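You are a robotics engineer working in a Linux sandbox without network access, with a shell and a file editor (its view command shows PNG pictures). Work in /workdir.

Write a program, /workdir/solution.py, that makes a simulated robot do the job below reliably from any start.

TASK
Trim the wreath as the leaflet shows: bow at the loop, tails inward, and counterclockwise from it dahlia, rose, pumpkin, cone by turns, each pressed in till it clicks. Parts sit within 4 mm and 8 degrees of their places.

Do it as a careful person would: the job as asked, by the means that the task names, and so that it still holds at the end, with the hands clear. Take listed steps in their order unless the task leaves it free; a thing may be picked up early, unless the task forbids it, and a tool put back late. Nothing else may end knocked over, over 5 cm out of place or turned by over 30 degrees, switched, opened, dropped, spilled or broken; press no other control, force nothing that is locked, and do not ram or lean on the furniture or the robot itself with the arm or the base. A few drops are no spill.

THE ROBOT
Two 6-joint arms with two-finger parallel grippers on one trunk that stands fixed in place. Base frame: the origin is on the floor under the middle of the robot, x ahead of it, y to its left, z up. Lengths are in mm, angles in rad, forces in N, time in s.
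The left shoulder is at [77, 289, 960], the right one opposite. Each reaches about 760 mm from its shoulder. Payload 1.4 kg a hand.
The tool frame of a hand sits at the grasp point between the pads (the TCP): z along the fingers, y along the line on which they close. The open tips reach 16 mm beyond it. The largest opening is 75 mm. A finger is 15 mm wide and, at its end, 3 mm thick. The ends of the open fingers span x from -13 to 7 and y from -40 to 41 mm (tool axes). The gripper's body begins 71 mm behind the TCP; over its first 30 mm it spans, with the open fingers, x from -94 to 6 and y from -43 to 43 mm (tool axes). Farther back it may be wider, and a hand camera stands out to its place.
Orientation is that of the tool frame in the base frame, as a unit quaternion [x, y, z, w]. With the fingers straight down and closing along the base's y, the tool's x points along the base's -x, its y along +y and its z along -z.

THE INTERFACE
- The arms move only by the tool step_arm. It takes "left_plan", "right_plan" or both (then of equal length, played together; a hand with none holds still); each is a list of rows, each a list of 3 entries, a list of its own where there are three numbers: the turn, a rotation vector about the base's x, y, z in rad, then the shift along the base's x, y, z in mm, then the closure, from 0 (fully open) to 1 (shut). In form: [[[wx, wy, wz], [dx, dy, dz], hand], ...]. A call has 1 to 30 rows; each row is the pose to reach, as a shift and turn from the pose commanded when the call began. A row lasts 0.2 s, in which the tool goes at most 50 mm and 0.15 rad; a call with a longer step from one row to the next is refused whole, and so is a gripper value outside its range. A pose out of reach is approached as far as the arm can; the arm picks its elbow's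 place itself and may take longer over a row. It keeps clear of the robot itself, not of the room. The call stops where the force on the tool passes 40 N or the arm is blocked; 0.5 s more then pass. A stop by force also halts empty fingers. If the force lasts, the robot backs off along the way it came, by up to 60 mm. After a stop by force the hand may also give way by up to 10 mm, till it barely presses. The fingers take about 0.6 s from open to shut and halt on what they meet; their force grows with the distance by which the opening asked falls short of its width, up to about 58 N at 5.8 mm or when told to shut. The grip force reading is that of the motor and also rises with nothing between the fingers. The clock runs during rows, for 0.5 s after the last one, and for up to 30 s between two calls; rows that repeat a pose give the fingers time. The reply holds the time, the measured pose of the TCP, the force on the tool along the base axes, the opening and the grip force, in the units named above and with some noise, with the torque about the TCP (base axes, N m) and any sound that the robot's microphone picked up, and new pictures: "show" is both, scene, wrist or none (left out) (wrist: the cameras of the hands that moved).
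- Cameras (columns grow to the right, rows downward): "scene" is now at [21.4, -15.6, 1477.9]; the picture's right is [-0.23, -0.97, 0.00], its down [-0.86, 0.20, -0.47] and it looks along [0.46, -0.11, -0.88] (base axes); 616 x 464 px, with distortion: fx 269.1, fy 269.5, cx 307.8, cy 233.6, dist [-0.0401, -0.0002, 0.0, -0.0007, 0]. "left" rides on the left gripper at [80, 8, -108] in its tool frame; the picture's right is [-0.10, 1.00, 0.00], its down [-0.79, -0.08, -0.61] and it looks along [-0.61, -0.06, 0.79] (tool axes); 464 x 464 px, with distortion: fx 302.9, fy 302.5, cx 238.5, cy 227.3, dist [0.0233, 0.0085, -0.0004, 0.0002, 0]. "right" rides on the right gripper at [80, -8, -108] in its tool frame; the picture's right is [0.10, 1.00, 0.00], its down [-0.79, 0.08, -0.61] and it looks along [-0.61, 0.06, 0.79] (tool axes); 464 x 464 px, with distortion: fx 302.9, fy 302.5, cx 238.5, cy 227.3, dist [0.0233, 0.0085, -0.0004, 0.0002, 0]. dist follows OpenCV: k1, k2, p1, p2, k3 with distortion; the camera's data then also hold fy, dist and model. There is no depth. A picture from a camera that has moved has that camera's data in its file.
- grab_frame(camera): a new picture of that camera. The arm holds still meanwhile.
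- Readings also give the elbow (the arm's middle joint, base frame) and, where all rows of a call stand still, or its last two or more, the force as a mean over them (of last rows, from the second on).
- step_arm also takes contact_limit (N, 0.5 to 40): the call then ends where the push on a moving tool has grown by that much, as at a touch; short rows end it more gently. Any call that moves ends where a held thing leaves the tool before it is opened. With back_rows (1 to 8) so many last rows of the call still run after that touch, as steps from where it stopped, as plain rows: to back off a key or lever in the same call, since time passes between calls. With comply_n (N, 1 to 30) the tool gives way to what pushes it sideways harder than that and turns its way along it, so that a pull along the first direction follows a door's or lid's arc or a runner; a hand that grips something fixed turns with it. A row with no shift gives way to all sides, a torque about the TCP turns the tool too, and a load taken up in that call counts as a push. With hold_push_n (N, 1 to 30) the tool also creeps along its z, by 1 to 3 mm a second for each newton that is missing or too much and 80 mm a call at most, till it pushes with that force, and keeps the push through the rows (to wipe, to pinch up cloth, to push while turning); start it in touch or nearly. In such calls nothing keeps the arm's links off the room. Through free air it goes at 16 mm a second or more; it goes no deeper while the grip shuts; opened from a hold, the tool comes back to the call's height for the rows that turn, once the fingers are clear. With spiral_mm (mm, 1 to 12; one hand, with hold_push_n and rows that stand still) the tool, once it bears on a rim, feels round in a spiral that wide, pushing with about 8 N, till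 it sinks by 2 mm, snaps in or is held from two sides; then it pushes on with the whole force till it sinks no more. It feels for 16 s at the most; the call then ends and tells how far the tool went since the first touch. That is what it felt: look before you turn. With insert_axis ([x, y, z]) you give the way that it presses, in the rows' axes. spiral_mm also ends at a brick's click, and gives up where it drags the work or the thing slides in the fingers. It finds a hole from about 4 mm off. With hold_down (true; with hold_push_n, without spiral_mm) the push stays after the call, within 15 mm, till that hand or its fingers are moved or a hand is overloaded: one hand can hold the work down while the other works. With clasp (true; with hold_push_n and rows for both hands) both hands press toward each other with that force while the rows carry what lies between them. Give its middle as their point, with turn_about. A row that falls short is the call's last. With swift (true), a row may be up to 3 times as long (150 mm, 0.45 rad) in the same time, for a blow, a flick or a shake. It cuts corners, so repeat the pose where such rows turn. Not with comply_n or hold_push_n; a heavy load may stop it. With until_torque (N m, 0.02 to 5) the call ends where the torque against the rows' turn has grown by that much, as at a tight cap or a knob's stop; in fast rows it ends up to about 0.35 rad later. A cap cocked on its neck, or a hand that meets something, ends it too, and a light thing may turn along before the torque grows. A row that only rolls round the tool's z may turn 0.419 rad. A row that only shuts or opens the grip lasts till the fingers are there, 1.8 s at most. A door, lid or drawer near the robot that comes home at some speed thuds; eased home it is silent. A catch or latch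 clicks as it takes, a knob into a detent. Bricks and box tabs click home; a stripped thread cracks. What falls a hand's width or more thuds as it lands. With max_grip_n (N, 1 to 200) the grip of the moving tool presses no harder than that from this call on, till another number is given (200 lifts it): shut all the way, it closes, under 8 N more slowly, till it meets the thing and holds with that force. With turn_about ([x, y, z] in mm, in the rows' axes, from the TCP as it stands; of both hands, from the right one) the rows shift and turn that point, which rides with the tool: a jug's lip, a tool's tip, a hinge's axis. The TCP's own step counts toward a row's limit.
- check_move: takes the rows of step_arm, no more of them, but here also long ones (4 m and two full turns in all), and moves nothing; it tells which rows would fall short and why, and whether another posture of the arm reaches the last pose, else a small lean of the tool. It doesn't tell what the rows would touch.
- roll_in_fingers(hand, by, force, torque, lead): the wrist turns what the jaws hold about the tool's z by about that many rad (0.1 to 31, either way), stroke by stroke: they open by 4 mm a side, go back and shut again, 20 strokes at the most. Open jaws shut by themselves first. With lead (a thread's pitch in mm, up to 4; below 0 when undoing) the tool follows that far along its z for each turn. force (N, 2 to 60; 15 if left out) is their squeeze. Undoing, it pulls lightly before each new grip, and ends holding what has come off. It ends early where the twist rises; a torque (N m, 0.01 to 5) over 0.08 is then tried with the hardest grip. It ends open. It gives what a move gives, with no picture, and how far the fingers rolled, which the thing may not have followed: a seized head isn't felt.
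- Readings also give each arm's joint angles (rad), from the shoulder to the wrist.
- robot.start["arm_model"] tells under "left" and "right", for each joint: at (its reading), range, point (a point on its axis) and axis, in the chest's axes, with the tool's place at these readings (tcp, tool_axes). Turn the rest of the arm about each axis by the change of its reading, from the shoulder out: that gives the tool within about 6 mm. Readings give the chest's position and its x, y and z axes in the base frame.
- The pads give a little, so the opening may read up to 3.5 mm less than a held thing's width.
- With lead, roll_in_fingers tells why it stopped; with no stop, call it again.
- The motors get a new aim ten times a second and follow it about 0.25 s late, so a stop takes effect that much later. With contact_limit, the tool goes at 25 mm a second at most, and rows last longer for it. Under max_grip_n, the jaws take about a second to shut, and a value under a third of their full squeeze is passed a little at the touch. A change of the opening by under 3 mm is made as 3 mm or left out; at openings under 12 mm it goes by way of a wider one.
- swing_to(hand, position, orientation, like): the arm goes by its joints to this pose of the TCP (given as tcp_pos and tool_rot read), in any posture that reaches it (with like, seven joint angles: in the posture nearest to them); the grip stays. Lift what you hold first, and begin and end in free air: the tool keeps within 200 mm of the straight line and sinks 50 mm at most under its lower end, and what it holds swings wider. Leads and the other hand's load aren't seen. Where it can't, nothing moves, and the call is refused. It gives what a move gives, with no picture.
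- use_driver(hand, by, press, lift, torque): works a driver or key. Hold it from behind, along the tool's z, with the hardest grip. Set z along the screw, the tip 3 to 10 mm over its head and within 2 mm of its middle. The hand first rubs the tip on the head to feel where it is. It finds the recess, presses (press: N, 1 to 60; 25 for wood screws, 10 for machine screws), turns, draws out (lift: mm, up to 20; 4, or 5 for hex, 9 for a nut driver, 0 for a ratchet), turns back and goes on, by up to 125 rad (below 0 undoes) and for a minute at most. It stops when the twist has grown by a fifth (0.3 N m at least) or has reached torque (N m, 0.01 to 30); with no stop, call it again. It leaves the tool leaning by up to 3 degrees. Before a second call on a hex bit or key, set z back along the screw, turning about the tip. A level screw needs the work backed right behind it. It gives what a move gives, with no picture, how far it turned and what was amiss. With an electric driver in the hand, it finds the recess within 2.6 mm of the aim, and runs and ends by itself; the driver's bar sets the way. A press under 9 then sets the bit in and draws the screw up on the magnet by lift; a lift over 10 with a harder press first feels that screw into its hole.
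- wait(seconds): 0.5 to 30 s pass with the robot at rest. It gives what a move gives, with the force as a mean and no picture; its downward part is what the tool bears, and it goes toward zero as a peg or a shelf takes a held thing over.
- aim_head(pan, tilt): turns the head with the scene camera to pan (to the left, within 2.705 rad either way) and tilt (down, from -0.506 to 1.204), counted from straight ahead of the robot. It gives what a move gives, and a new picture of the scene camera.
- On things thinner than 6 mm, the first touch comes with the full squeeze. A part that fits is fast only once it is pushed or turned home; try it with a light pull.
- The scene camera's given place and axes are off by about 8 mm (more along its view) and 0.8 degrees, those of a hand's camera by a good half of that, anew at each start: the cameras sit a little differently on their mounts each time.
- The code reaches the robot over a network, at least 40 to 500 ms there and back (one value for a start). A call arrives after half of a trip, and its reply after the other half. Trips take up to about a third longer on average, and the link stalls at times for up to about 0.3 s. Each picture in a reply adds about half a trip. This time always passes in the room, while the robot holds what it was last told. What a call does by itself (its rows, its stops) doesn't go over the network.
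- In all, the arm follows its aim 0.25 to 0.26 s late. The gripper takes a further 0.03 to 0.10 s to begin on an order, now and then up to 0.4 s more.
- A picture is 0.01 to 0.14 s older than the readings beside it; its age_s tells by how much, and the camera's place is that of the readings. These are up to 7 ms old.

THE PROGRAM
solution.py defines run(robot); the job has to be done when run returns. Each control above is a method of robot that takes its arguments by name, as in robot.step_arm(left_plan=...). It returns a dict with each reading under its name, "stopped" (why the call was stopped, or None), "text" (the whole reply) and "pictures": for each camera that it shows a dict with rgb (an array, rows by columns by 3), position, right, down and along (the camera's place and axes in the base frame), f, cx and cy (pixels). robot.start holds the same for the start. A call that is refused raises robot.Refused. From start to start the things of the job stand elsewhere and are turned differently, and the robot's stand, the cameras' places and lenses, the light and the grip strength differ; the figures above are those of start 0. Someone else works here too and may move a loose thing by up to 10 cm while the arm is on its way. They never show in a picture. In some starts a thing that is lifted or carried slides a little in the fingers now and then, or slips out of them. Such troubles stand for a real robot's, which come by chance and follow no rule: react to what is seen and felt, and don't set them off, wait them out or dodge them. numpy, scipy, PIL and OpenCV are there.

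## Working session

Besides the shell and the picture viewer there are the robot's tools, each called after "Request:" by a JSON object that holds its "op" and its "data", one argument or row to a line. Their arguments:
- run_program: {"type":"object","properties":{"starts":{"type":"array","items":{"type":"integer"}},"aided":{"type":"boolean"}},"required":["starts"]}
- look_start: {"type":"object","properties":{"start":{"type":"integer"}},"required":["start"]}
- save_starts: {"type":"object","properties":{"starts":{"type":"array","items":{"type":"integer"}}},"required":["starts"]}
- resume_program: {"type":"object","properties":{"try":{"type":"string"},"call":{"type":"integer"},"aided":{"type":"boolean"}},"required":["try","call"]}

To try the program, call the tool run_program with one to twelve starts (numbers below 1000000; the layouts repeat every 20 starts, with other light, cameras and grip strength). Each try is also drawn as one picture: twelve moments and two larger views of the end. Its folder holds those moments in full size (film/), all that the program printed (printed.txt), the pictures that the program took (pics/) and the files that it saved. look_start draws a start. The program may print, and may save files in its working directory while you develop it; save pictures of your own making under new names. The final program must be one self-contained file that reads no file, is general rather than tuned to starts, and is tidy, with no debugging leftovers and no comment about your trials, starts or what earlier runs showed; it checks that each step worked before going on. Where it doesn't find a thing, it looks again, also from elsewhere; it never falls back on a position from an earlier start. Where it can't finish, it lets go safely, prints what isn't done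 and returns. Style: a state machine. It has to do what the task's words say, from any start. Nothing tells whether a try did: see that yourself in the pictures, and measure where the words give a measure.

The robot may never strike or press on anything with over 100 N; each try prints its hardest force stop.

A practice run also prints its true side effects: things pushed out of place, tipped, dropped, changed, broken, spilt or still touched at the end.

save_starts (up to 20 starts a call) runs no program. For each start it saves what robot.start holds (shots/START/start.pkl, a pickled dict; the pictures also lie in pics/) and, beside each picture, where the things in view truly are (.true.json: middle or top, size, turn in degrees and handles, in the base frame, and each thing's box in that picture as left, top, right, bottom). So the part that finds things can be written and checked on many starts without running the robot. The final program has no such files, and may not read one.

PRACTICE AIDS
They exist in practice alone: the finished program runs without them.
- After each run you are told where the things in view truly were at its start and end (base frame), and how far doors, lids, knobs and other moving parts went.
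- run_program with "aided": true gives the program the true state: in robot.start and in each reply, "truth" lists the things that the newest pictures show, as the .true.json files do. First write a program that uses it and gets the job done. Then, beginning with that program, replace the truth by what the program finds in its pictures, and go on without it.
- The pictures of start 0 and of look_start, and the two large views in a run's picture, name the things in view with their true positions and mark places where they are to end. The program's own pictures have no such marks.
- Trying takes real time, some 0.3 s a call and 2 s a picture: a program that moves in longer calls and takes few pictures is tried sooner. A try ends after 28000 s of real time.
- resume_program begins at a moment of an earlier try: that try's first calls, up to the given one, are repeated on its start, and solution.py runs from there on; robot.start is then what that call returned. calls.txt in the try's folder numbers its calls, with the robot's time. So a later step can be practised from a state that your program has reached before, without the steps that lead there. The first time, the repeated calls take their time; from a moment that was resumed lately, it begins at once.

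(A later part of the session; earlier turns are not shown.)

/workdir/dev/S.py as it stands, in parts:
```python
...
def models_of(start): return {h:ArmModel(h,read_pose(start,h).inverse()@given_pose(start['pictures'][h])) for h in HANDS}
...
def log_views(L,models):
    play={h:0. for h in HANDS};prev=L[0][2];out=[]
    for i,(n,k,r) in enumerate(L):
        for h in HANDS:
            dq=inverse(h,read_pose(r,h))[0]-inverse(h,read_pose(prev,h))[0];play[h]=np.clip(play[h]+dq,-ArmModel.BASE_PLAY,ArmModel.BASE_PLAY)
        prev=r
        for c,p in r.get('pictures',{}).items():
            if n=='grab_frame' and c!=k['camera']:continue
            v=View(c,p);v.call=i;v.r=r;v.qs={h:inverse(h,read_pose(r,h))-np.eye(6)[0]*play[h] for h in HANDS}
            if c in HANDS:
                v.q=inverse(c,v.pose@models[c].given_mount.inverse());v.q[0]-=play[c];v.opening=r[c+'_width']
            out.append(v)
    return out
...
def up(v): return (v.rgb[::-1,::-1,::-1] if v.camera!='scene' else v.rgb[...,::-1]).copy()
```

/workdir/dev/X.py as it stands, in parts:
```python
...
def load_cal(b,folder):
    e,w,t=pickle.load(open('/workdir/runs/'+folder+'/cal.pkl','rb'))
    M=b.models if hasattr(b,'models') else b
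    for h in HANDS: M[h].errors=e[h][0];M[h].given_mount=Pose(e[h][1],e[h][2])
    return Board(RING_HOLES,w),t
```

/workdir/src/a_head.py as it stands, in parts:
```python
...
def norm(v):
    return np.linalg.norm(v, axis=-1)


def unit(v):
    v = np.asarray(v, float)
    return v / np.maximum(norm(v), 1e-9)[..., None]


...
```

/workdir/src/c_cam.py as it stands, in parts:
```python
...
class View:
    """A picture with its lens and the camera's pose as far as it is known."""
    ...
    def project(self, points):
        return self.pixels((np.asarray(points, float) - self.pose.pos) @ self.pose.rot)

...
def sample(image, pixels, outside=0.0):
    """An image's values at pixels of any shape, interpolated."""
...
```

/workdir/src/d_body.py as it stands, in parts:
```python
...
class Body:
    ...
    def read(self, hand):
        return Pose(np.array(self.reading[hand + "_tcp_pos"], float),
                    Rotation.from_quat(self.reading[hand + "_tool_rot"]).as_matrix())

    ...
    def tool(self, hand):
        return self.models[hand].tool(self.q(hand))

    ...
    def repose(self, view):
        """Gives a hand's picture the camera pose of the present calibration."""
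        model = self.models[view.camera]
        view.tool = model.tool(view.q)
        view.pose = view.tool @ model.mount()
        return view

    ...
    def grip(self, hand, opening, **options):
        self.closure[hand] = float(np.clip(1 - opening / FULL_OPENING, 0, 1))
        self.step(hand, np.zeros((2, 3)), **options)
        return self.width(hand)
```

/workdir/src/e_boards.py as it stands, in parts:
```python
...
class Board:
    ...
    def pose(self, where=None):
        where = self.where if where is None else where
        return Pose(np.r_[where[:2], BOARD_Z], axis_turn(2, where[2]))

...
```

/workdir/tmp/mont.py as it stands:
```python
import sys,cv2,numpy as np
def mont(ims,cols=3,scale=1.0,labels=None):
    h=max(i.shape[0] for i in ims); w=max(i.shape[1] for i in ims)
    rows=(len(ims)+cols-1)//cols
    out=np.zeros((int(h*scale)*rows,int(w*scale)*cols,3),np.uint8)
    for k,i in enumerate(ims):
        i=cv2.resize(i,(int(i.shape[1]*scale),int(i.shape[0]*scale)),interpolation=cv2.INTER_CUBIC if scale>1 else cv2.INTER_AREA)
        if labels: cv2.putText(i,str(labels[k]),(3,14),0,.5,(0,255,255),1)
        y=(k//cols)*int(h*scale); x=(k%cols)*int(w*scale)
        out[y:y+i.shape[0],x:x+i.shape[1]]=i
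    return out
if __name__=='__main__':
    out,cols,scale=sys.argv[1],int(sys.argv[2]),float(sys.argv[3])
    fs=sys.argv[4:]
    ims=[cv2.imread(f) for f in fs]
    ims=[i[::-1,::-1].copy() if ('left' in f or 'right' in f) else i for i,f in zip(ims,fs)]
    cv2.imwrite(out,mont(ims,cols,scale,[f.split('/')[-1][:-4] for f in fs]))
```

View /workdir/runs/007_start7/film.png

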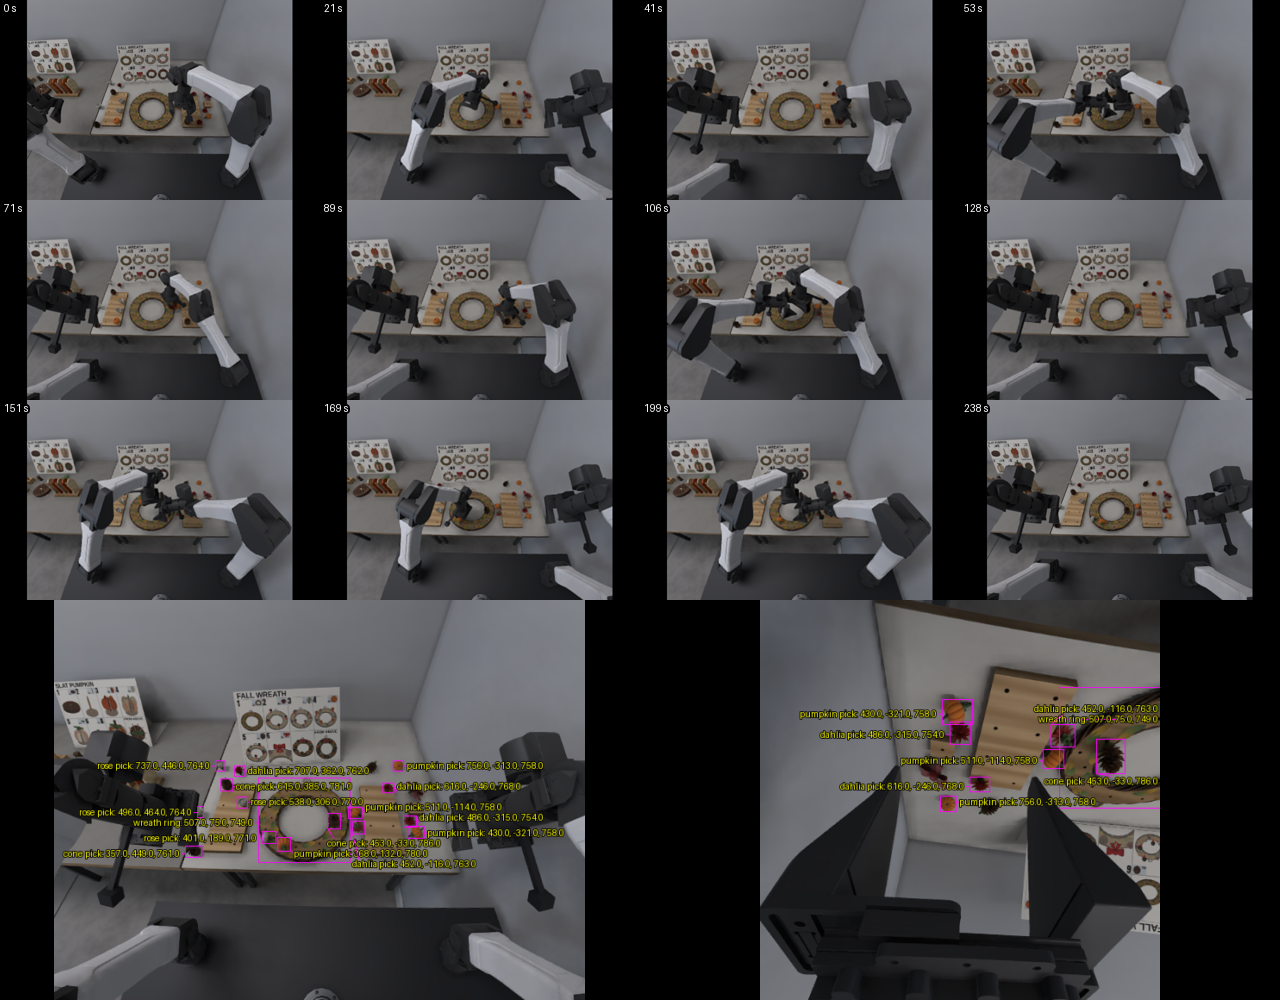

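```bash
cd /workdir && sed -n '/===== pumpkin/,$p' runs/007_start7/dev.txt | cut -c1-600 | grep -E "ABOVE|hold_push|max_grip|^\[" ; cat > tmp/c1.py <<'EOF'
import sys;sys.path.insert(0,'dev')
from X import *
L=pickle.load(open('runs/007_start7/log.pkl','rb'));M=models_of(L[0][2]);ring,T=load_cal(M,'007_start7')
V=[v for v in log_views(L,M) if v.camera in HANDS and v.call>14]
V=[v for v in V]
print([(v.call,v.camera[0]) for v in V])
for h in HANDS: print(np.degrees(M[h].errors[:9]),M[h].errors[9:12],M[h].errors[17:])
print(ring.where)
S=[v for v in V if 15<v.call<54]
cv2.imwrite('tmp/m.png',mont([up(v) for v in S[-12:]],4,.9,[v.call for v in S[-12:]]))
EOF
python3 tmp/c1.py; sed -n '1,/CALIBRATED/p' runs/007_start7/dev.txt | cut -c1-200
```

```text
 #94 step_arm left {'max_grip_n': 20} 2 [0. 0. 0.] -> [380.0, 308.5, 783.7] F [0.9, -0.6, 0.5] w 41.2 16.9 t 139.4 []
ABOVE 114 [1.67 0.28 4.33]
 #115 step_arm left {'hold_push_n': 20} 10 [0. 0. 0.] -> [387.8, 141.2, 774.5] F [1.3, 0.6, 9.5] w 39.8 16.4 t 168.5 []
[ 24.88  -5.74 -21.39]
[ 28.82   2.08 -20.13]
 #129 step_arm left {'max_grip_n': 20} 2 [0. 0. 0.] -> [460.8, 309.8, 781.2] F [0.6, -0.1, 0.4] w 37.4 16.7 t 187.0 []
ABOVE 149 [-0.75  0.91  3.49]
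 #150 step_arm left {'hold_push_n': 20, 'spiral_mm': 5} 10 [0. 0. 0.] -> [412.1, 172.4, 789.6] F [0.0, -0.7, 7.1] w 37.1 17.5 t 230.9 ['the left tool went since the first touch: [0.9, 2.2, -5.5]']
[ 2.23  4.6  -2.92]
[ 1.85  4.24 -2.14]
 #1 step_arm left {} 8 [ -47.7 -272.3   89.9] -> [231.6, 301.6, 1049.1] F [0.5, 0.4, -0.1] w 75.1 0.1 t 2.3 []
 #2 step_arm right {} 6 [ -91.5 -211.2   90. ] -> [230.3, -299.5, 1050.4] F [-0.2, 0.2, 1.3] w 75.1 0.1 t 4.3 []
UNREACHABLE left [457.95  96.54 956.11] [ 0.47  1.24  0.02  1.97  1.57 -0.01]
 #3 step_arm left {} 13 [ 237.3 -191.6 -165.1] -> [467.9, 109.1, 885.5] F [-0.9, 1.3, -0.2] w 75.1 0.0 t 7.6 []
 #4 look {'camera': 'left'}
holes 10
UNREACHABLE left [474.8   58.85 890.39] [0.45 1.28 0.14 1.8  1.57 1.01]
 #5 step_arm left {} 16 [-31.1 -53.6  -7.8] -> [437.5, 55.3, 877.6] F [-0.2, 0.0, -0.1] w 75.1 0.0 t 12.1 []
 #6 look {'camera': 'left'}
holes 10
 #7 step_arm left {} 13 [ 15.6  82.5 -12.3] -> [451.9, 136.7, 861.9] F [0.0, -0.4, -0.3] w 75.1 0.0 t 15.9 []
 #8 look {'camera': 'left'}
holes 9
 #9 step_arm left {} 20 [   6.9 -104.4   -3.4] -> [459.4, 33.6, 861.9] F [0.0, 0.8, -0.3] w 75.1 0.1 t 21.2 []
 #10 look {'camera': 'left'}
holes 9
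 #11 step_arm left {} 11 [-228.9  268.4  193.8] -> [231.3, 301.2, 1054.7] F [0.7, -0.2, -0.3] w 75.1 0.0 t 24.7 []
UNREACHABLE right [464.85  47.32 955.78] [ 0.71  1.63 -0.67  2.27  1.57 -0.01]
UNREACHABLE right [446.46  64.73 883.36] [0.68 1.25 0.23 1.48 1.56 1.01]
UNREACHABLE right [503.55  59.69 888.22] [ 0.75  1.71 -0.61  2.13  1.56 -1.02]
UNREACHABLE right [436.78  81.06 869.5 ] [0.79 1.31 0.15 1.52 1.78 0.95]
 #12 step_arm right {} 12 [ 242.8  307.1 -190.4] -> [473.4, 7.4, 860.5] F [-1.1, -0.3, -0.1] w 75.1 0.0 t 27.9 []
 #13 look {'camera': 'right'}
holes 13
UNREACHABLE right [451.37 103.19 850.49] [0.84 1.37 0.12 1.57 1.93 1.93]
 #14 step_arm right {} 12 [-241.2 -313.   193.8] -> [233.4, -304.9, 1052.9] F [0.3, 0.2, -0.5] w 75.1 0.1 t 31.6 []
CALIBRATED 14Traceback (most recent call last):
  File "/workdir/tmp/c1.py", line 4, in <module>
    V=[v for v in log_views(L,M) if v.camera in HANDS and v.call>14]
                  ~~~~~~~~~^^^^^
  File "/workdir/dev/S.py", line 15, in log_views
    dq=inverse(h,read_pose(r,h))[0]-inverse(h,read_pose(prev,h))[0];play[h]=np.clip(play[h]+dq,-ArmModel.BASE_PLAY,ArmModel.BASE_PLAY)
                 ~~~~~~~~~^^^^^
  File "/workdir/dev/S.py", line 6, in read_pose
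    def read_pose(r,h): return Pose(np.array(r[h+'_tcp_pos'],float),Rotation.from_quat(r[h+'_tool_rot']).as_matrix())
                                             ~^^^^^^^^^^^^^^
KeyError: 'left_tcp_pos'
```

View /workdir/tmp/m.png

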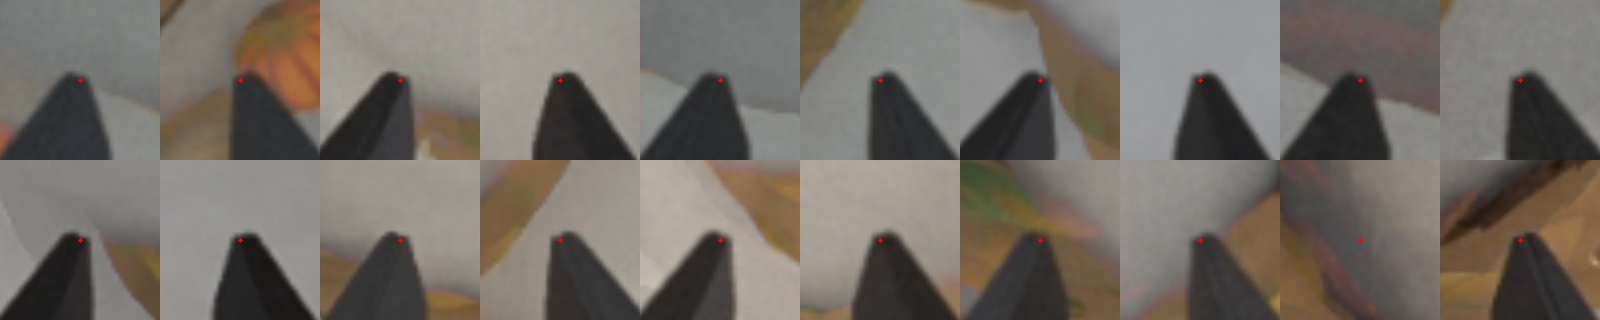

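```bash
cd /workdir && python3 - <<'EOF'
s=open('dev/S.py').read()
s=s.replace("    for i,(n,k,r) in enumerate(L):\n","    for i,(n,k,r) in enumerate(L):\n        r={**prev,'pictures':{},**r}\n")
open('dev/S.py','w').write(s)
EOF
python3 tmp/c1.py
```

```text
[(16, 'r'), (20, 'r'), (22, 'r'), (26, 'l'), (28, 'l'), (30, 'l'), (32, 'l'), (40, 'r'), (49, 'r'), (52, 'r'), (55, 'r'), (58, 'r'), (60, 'r'), (64, 'l'), (66, 'l'), (68, 'l'), (70, 'l'), (79, 'r'), (81, 'r'), (84, 'r'), (87, 'l'), (93, 'l'), (95, 'l'), (99, 'r'), (101, 'r'), (103, 'r'), (105, 'r'), (114, 'l'), (116, 'l'), (119, 'l'), (122, 'l'), (128, 'l'), (130, 'l'), (134, 'r'), (136, 'r'), (138, 'r'), (140, 'r'), (149, 'l'), (151, 'l'), (154, 'l')]
[ 0.   -0.44  1.58 -0.25 -0.02  0.15  0.05  0.08  0.23] [ 3.57 -3.26 -2.39] [1.07 6.48 4.83]
[-0.01  0.24  0.14  1.41 -1.54  0.83  0.06  0.01  0.17] [ 3.6   1.25 -2.19] [ 7.65 -4.62 -9.97]
[482.04  76.49  -0.01]
```

View /workdir/tmp/m.png

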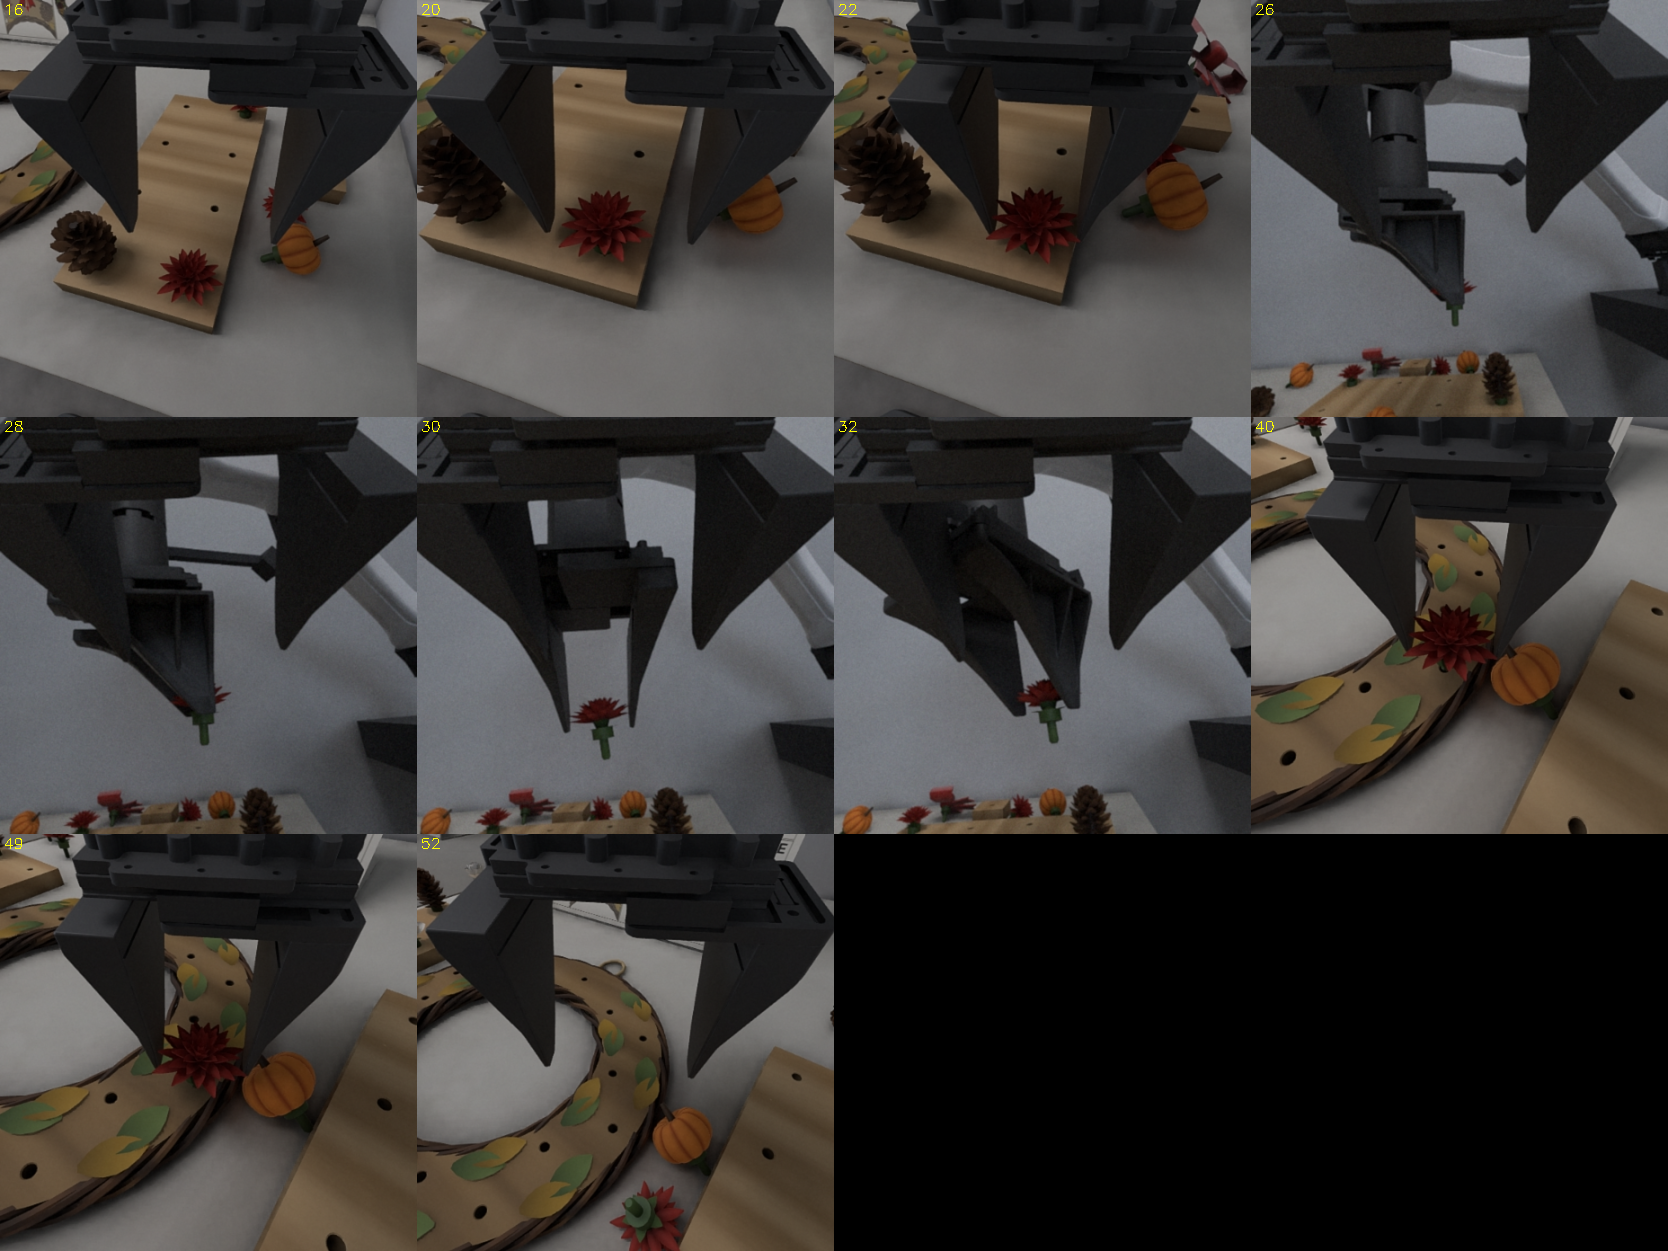

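```bash
cd /workdir && cat > tmp/c2.py <<'EOF'
import sys;sys.path.insert(0,'dev')
from X import *
L=pickle.load(open('runs/007_start7/log.pkl','rb'));M=models_of(L[0][2]);ring,T=load_cal(M,'007_start7')
V={v.call:v for v in log_views(L,M) if v.camera in HANDS and v.call>14}
ims=[]
for c in (30,68,103,138,28,66,101,136):
    v=V[c];repose(v,M);h=OTHER[v.camera];T=M[h].tool(v.qs[h])
    d=unit(T.pos-v.pose.pos);e=unit(np.cross(d,UP));s=5
    a=np.arange(-40,40,1/s);z=np.arange(45,-55,-1/s);A,Z=np.meshgrid(a,z)
    P=T.pos+A[...,None]*e+Z[...,None]*UP
    im=sample(v.rgb,v.project(P))[...,::-1];im=(255*np.clip(im/200,0,1)**.7).astype(np.uint8)
    print(c,norm(T.pos-v.pose.pos),np.degrees(np.arcsin(d[2])),v.r[h+'_width'])
    for g in range(-60,60,10):
        if -40<g<40:x=int((g+40)*s);im[::6,x]=(0,255,255);cv2.putText(im,str(g),(x-10,12),0,.4,(0,0,255))
        if -55<g<45:y=int((45-g)*s);im[y,::6]=(0,255,255);cv2.putText(im,str(g),(0,y),0,.4,(0,0,255))
    ims.append(im)
cv2.imwrite('tmp/m.png',mont(ims,4))
EOF
python3 tmp/c2.py
```

```text
30 210.4555624750138 2.607042176655699 45.0
68 213.86749559733323 2.4393344429955497 40.9
103 237.2004009628556 4.536707061395298 41.2
138 238.659164596523 5.41405999983856 37.3
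28 206.3995201277448 4.959446439065649 45.0
66 206.96066902630056 5.155886987972324 40.9
101 204.0243170871083 4.825869913051414 41.2
136 206.2336250034799 4.41552332053216 37.4
```

View /workdir/tmp/m.png

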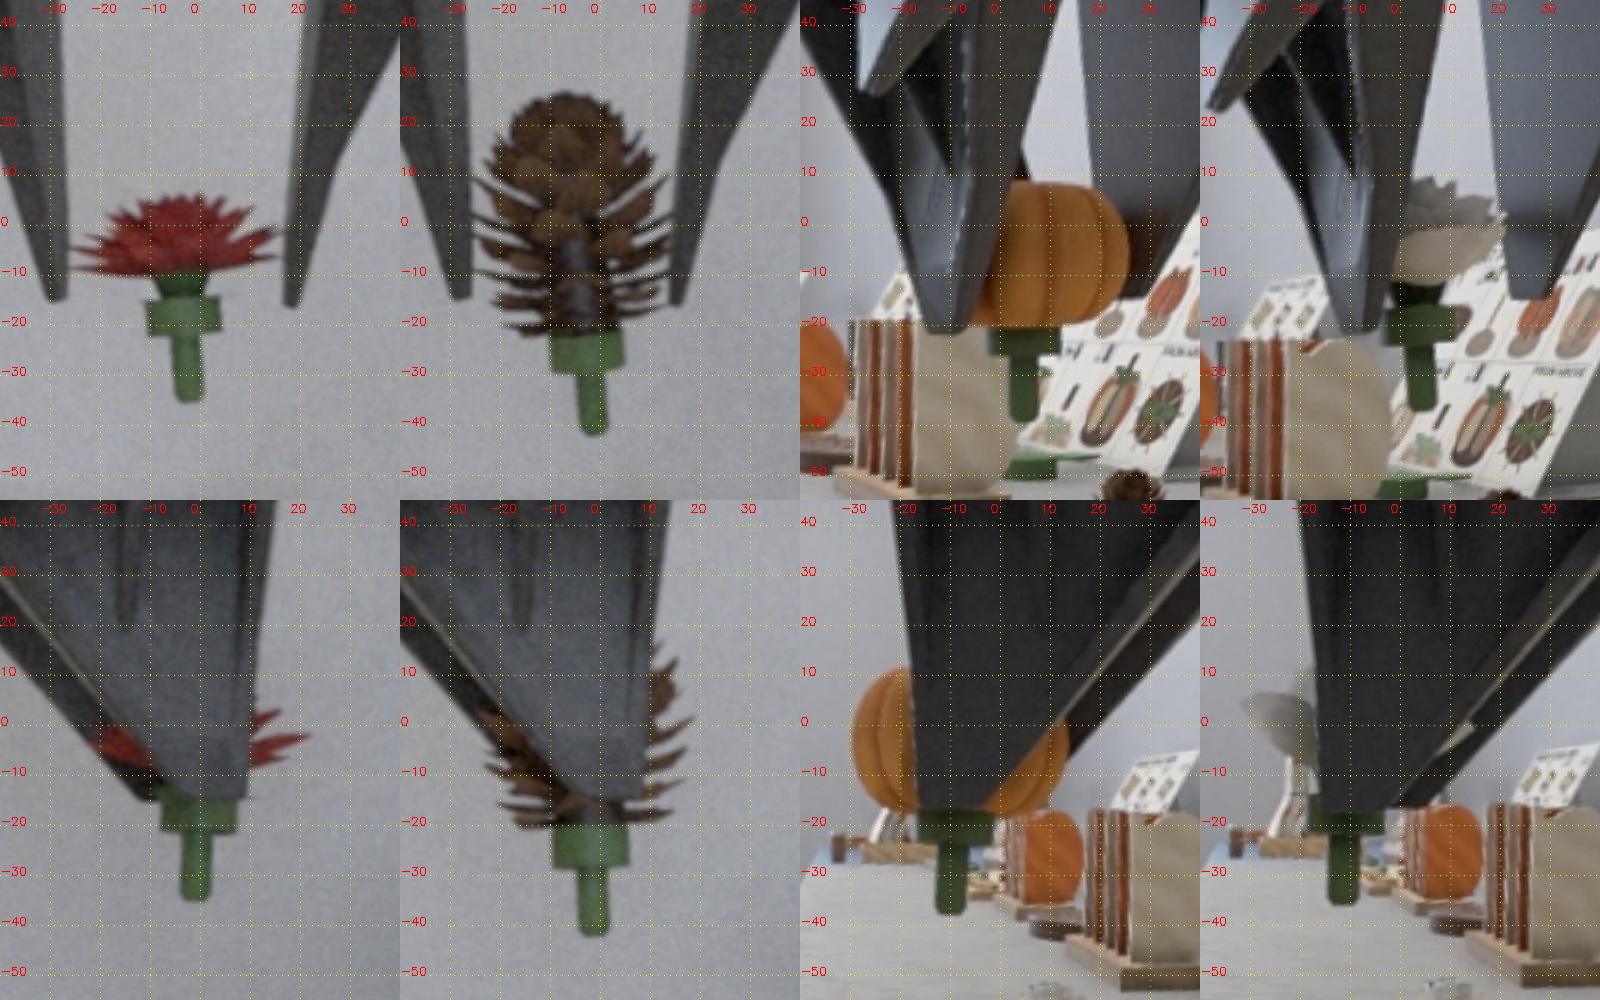

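```bash
cd /workdir
cat > tmp/show.py <<'EOF'
import sys;sys.path.insert(0,'/workdir/dev')
from X import *
L=pickle.load(open('/workdir/runs/'+sys.argv[1]+'/log.pkl','rb'));cols=int(sys.argv[2]);sc=float(sys.argv[3]);ims=[];lab=[]
for c in map(int,sys.argv[4:]):
    for cam,p in L[c][2]['pictures'].items():
        if L[c][0]=='grab_frame' and cam!=L[c][1]['camera']: continue
        im=up(View(cam,p));ims.append((255*np.clip(im/215,0,1)**.8).astype(np.uint8));lab.append('%d %s'%(c,cam[0]))
cv2.imwrite('/workdir/tmp/m.png',mont(ims,cols,sc,lab))
EOF
python3 tmp/show.py 007_start7 4 .9 60 79 81 84 95 114 116 119 122 130 151 154
```

```text
(no output)
```

View /workdir/tmp/m.png

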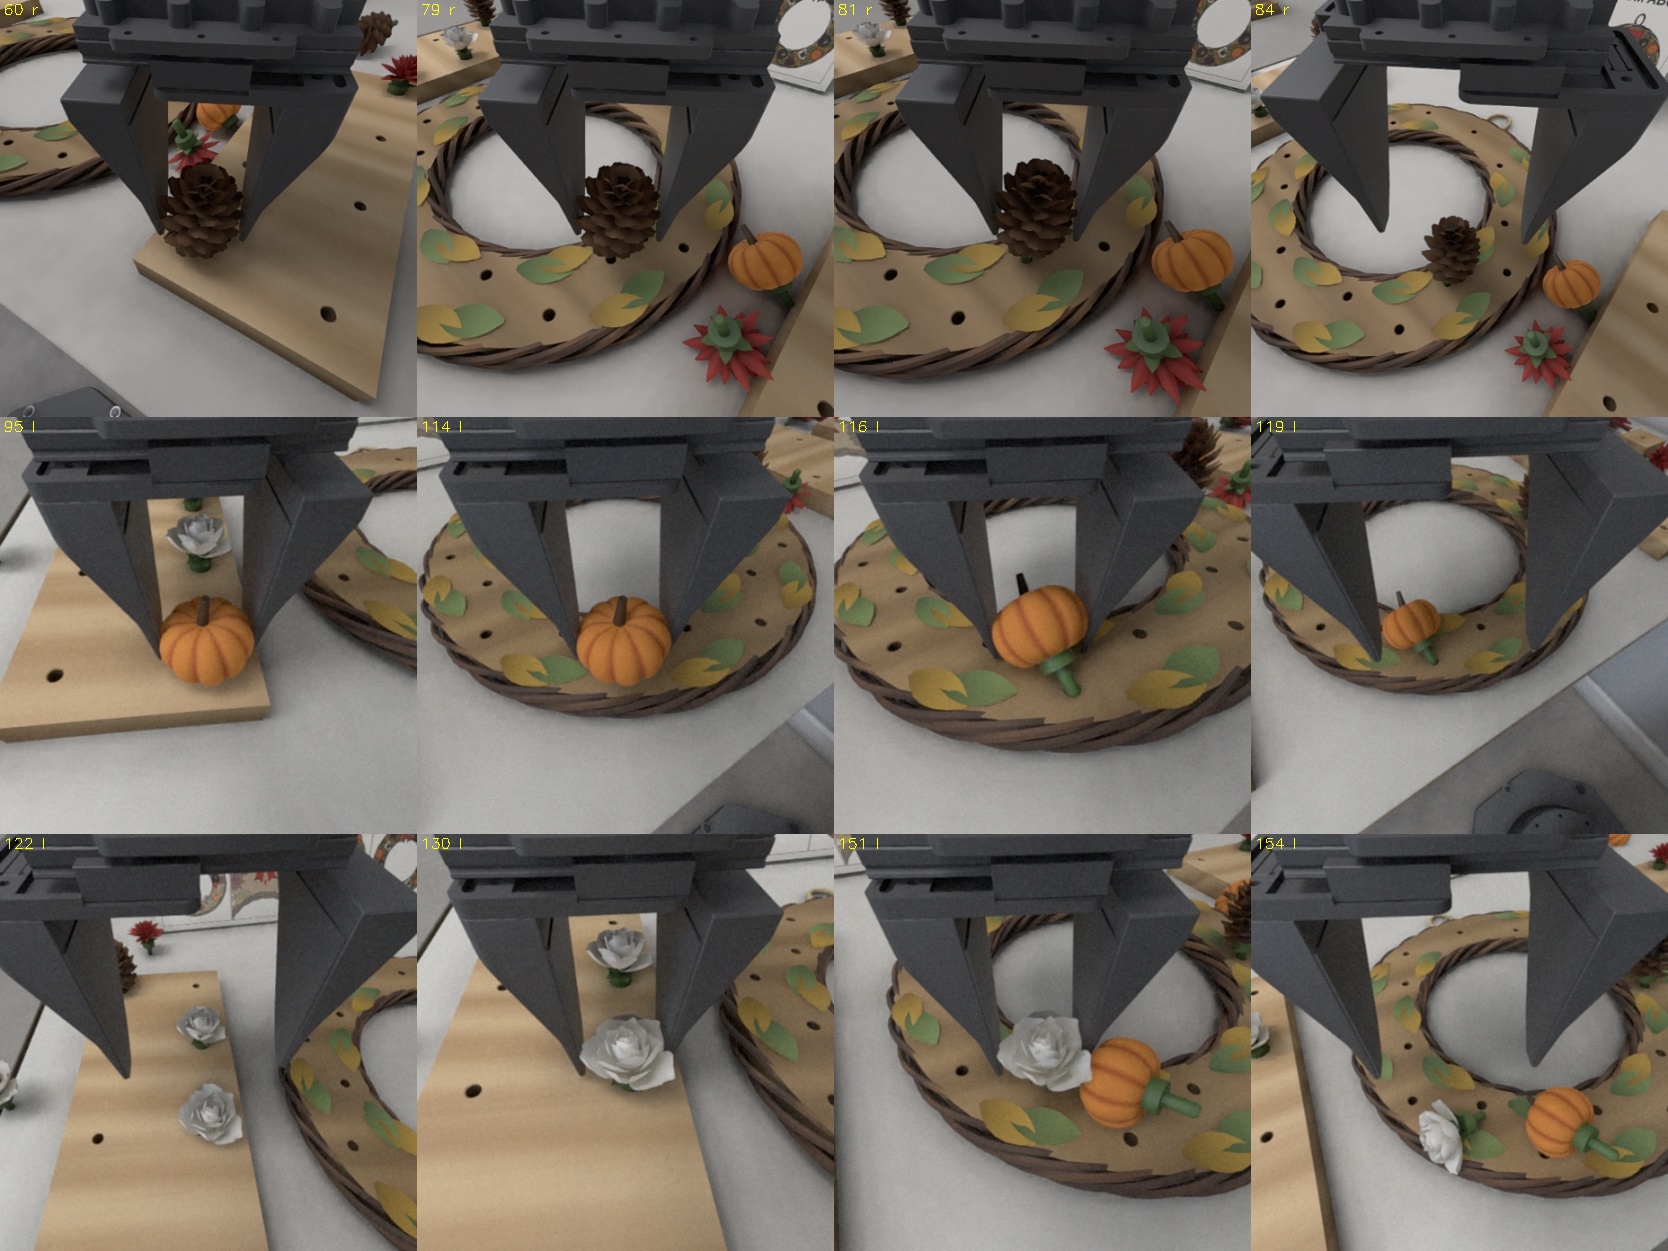

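```bash
cd /workdir && cat > tmp/c3.py <<'EOF'
import sys;sys.path.insert(0,'dev')
from X import *
ims=[]
def rect(v,z=745):
    X,Y=np.meshgrid(np.arange(1100,100,-2.),np.arange(750,-750,-2.),indexing='ij')
    im=sample(v.rgb,v.project(np.stack([X,Y,0*X+z],-1)))[...,::-1].copy()
    return (255*np.clip(im/200,0,1)**.9).astype(np.uint8)
for s in (0,1,7,19):
    L=pickle.load(open(f'runs/004_start{s}/log.pkl','rb'))
    c=[(i,n,k) for i,(n,k,r) in enumerate(L) if 'scene' in r.get('pictures',{})];print(c, L[0][2].get('head pan, tilt'))
    ims.append(rect(View('scene',L[c[1][0]][2]['pictures']['scene'])))
for s in (4,9):
    st=pickle.load(open(f'shots/{s}/start.pkl','rb'));ims.append(rect(View('scene',st['pictures']['scene'])))
cv2.imwrite('tmp/m.png',mont(ims,2))
EOF
python3 tmp/c3.py
```

```text
[(0, 'start', {}), (3, 'grab_frame', {'camera': 'scene'})] [-0.227, 1.084]
[(0, 'start', {}), (3, 'grab_frame', {'camera': 'scene'})] [-0.063, 1.045]
[(0, 'start', {}), (3, 'grab_frame', {'camera': 'scene'})] [0.017, 0.942]
[(0, 'start', {}), (3, 'grab_frame', {'camera': 'scene'})] [-0.012, 0.958]
```

View /workdir/tmp/m.png

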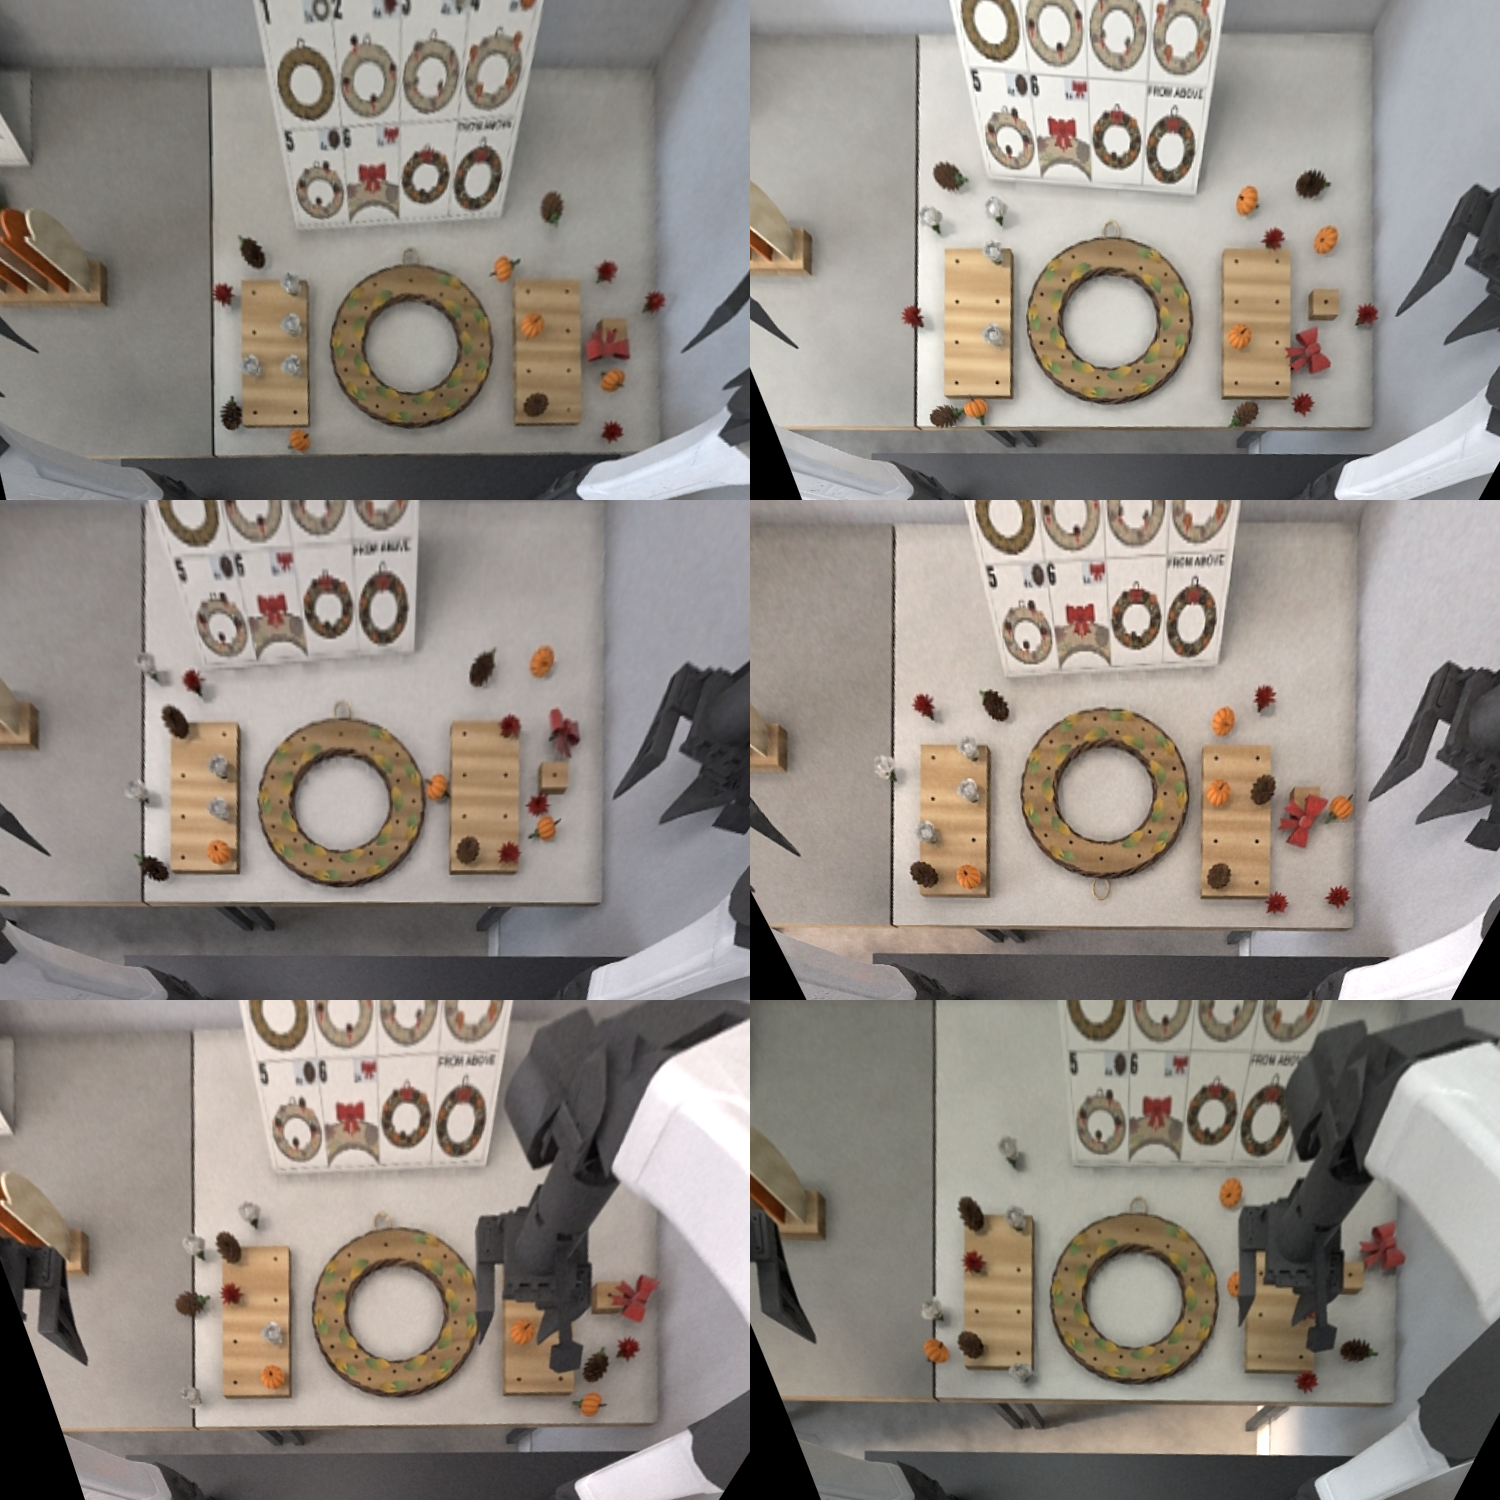

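```bash
cd /workdir && python3 - <<'EOF'
import json,glob,pickle
seen={}
for f in glob.glob('shots/*/pics/*.true.json'):
    d=json.load(open(f))
    for t in (d if isinstance(d,list) else d.get('things')):
        if not any(k in t['name'] for k in ('pick','wreath ring')): seen[(f.split('/')[1],t['name'],tuple(t['centre']))]=t
for f in glob.glob('runs/*/log.pkl'):
    for n,k,r in pickle.load(open(f,'rb')):
        for t in r.get('truth',[]):
            if not any(k in t['name'] for k in ('pick','wreath ring')): seen[(f.split('/')[1],t['name'],tuple(t['centre']))]=t
for k,t in sorted(seen.items()): print(k[0],{a:b for a,b in t.items() if a!='box'})
EOF
```

```text
004_start1 {'name': 'ribbon bow', 'centre': [378.0, -345.0, 760.0], 'size': [84.0, 69.0, 42.0], 'yaw': -159.0, 'tilt': 2, 'foot_top_z': [738.0, 783.0]}
005_start2 {'name': 'leaflet', 'centre': [775.0, 1.0, 873.0], 'size': [420.0, 193.0, 265.0], 'yaw': -86.0, 'tilt': 0, 'foot_top_z': [740.0, 1005.0]}
005_start2 {'name': 'ribbon bow', 'centre': [420.0, -341.0, 760.0], 'size': [84.0, 69.0, 42.0], 'yaw': 106.0, 'tilt': 3, 'foot_top_z': [737.0, 784.0]}
006_start3 {'name': 'ribbon bow', 'centre': [366.0, -425.0, 753.0], 'size': [84.0, 69.0, 42.0], 'yaw': -27.0, 'tilt': 25, 'foot_top_z': [720.0, 787.0]}
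007_start7 {'name': 'leaflet', 'centre': [868.0, 150.0, 873.0], 'size': [420.0, 193.0, 265.0], 'yaw': -85.0, 'tilt': 0, 'foot_top_z': [740.0, 1005.0]}
007_start7 {'name': 'ribbon bow', 'centre': [604.0, -351.0, 759.0], 'size': [84.0, 69.0, 42.0], 'yaw': -82.0, 'tilt': 34, 'foot_top_z': [718.0, 800.0]}
1 {'name': 'ribbon bow', 'centre': [378.0, -345.0, 760.0], 'size': [84.0, 69.0, 42.0], 'yaw': -159.0, 'tilt': 2, 'foot_top_z': [738.0, 783.0]}
14 {'name': 'ribbon bow', 'centre': [320.0, -402.0, 753.0], 'size': [84.0, 69.0, 42.0], 'yaw': -6.0, 'tilt': 25, 'foot_top_z': [720.0, 787.0]}
18 {'name': 'ribbon bow', 'centre': [622.0, -361.0, 753.0], 'size': [84.0, 69.0, 42.0], 'yaw': -150.0, 'tilt': 25, 'foot_top_z': [720.0, 787.0]}
2 {'name': 'ribbon bow', 'centre': [420.0, -341.0, 760.0], 'size': [84.0, 69.0, 42.0], 'yaw': 106.0, 'tilt': 3, 'foot_top_z': [737.0, 784.0]}
3 {'name': 'ribbon bow', 'centre': [366.0, -425.0, 753.0], 'size': [84.0, 69.0, 42.0], 'yaw': -27.0, 'tilt': 25, 'foot_top_z': [720.0, 787.0]}
4 {'name': 'cream pumpkin slat', 'centre': [605.0, 613.0, 817.0], 'size': [82.0, 6.0, 141.0], 'yaw': 0.0, 'tilt': 0, 'foot_top_z': [747.0, 888.0]}
4 {'name': 'ribbon bow', 'centre': [476.0, -476.0, 760.0], 'size': [84.0, 69.0, 42.0], 'yaw': 154.0, 'tilt': 2, 'foot_top_z': [738.0, 783.0]}
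5 {'name': 'ribbon bow', 'centre': [628.0, -402.0, 753.0], 'size': [84.0, 69.0, 42.0], 'yaw': 2.0, 'tilt': 25, 'foot_top_z': [720.0, 787.0]}
9 {'name': 'ribbon bow', 'centre': [580.0, -490.0, 760.0], 'size': [84.0, 69.0, 42.0], 'yaw': -164.0, 'tilt': 3, 'foot_top_z': [737.0, 784.0]}
```

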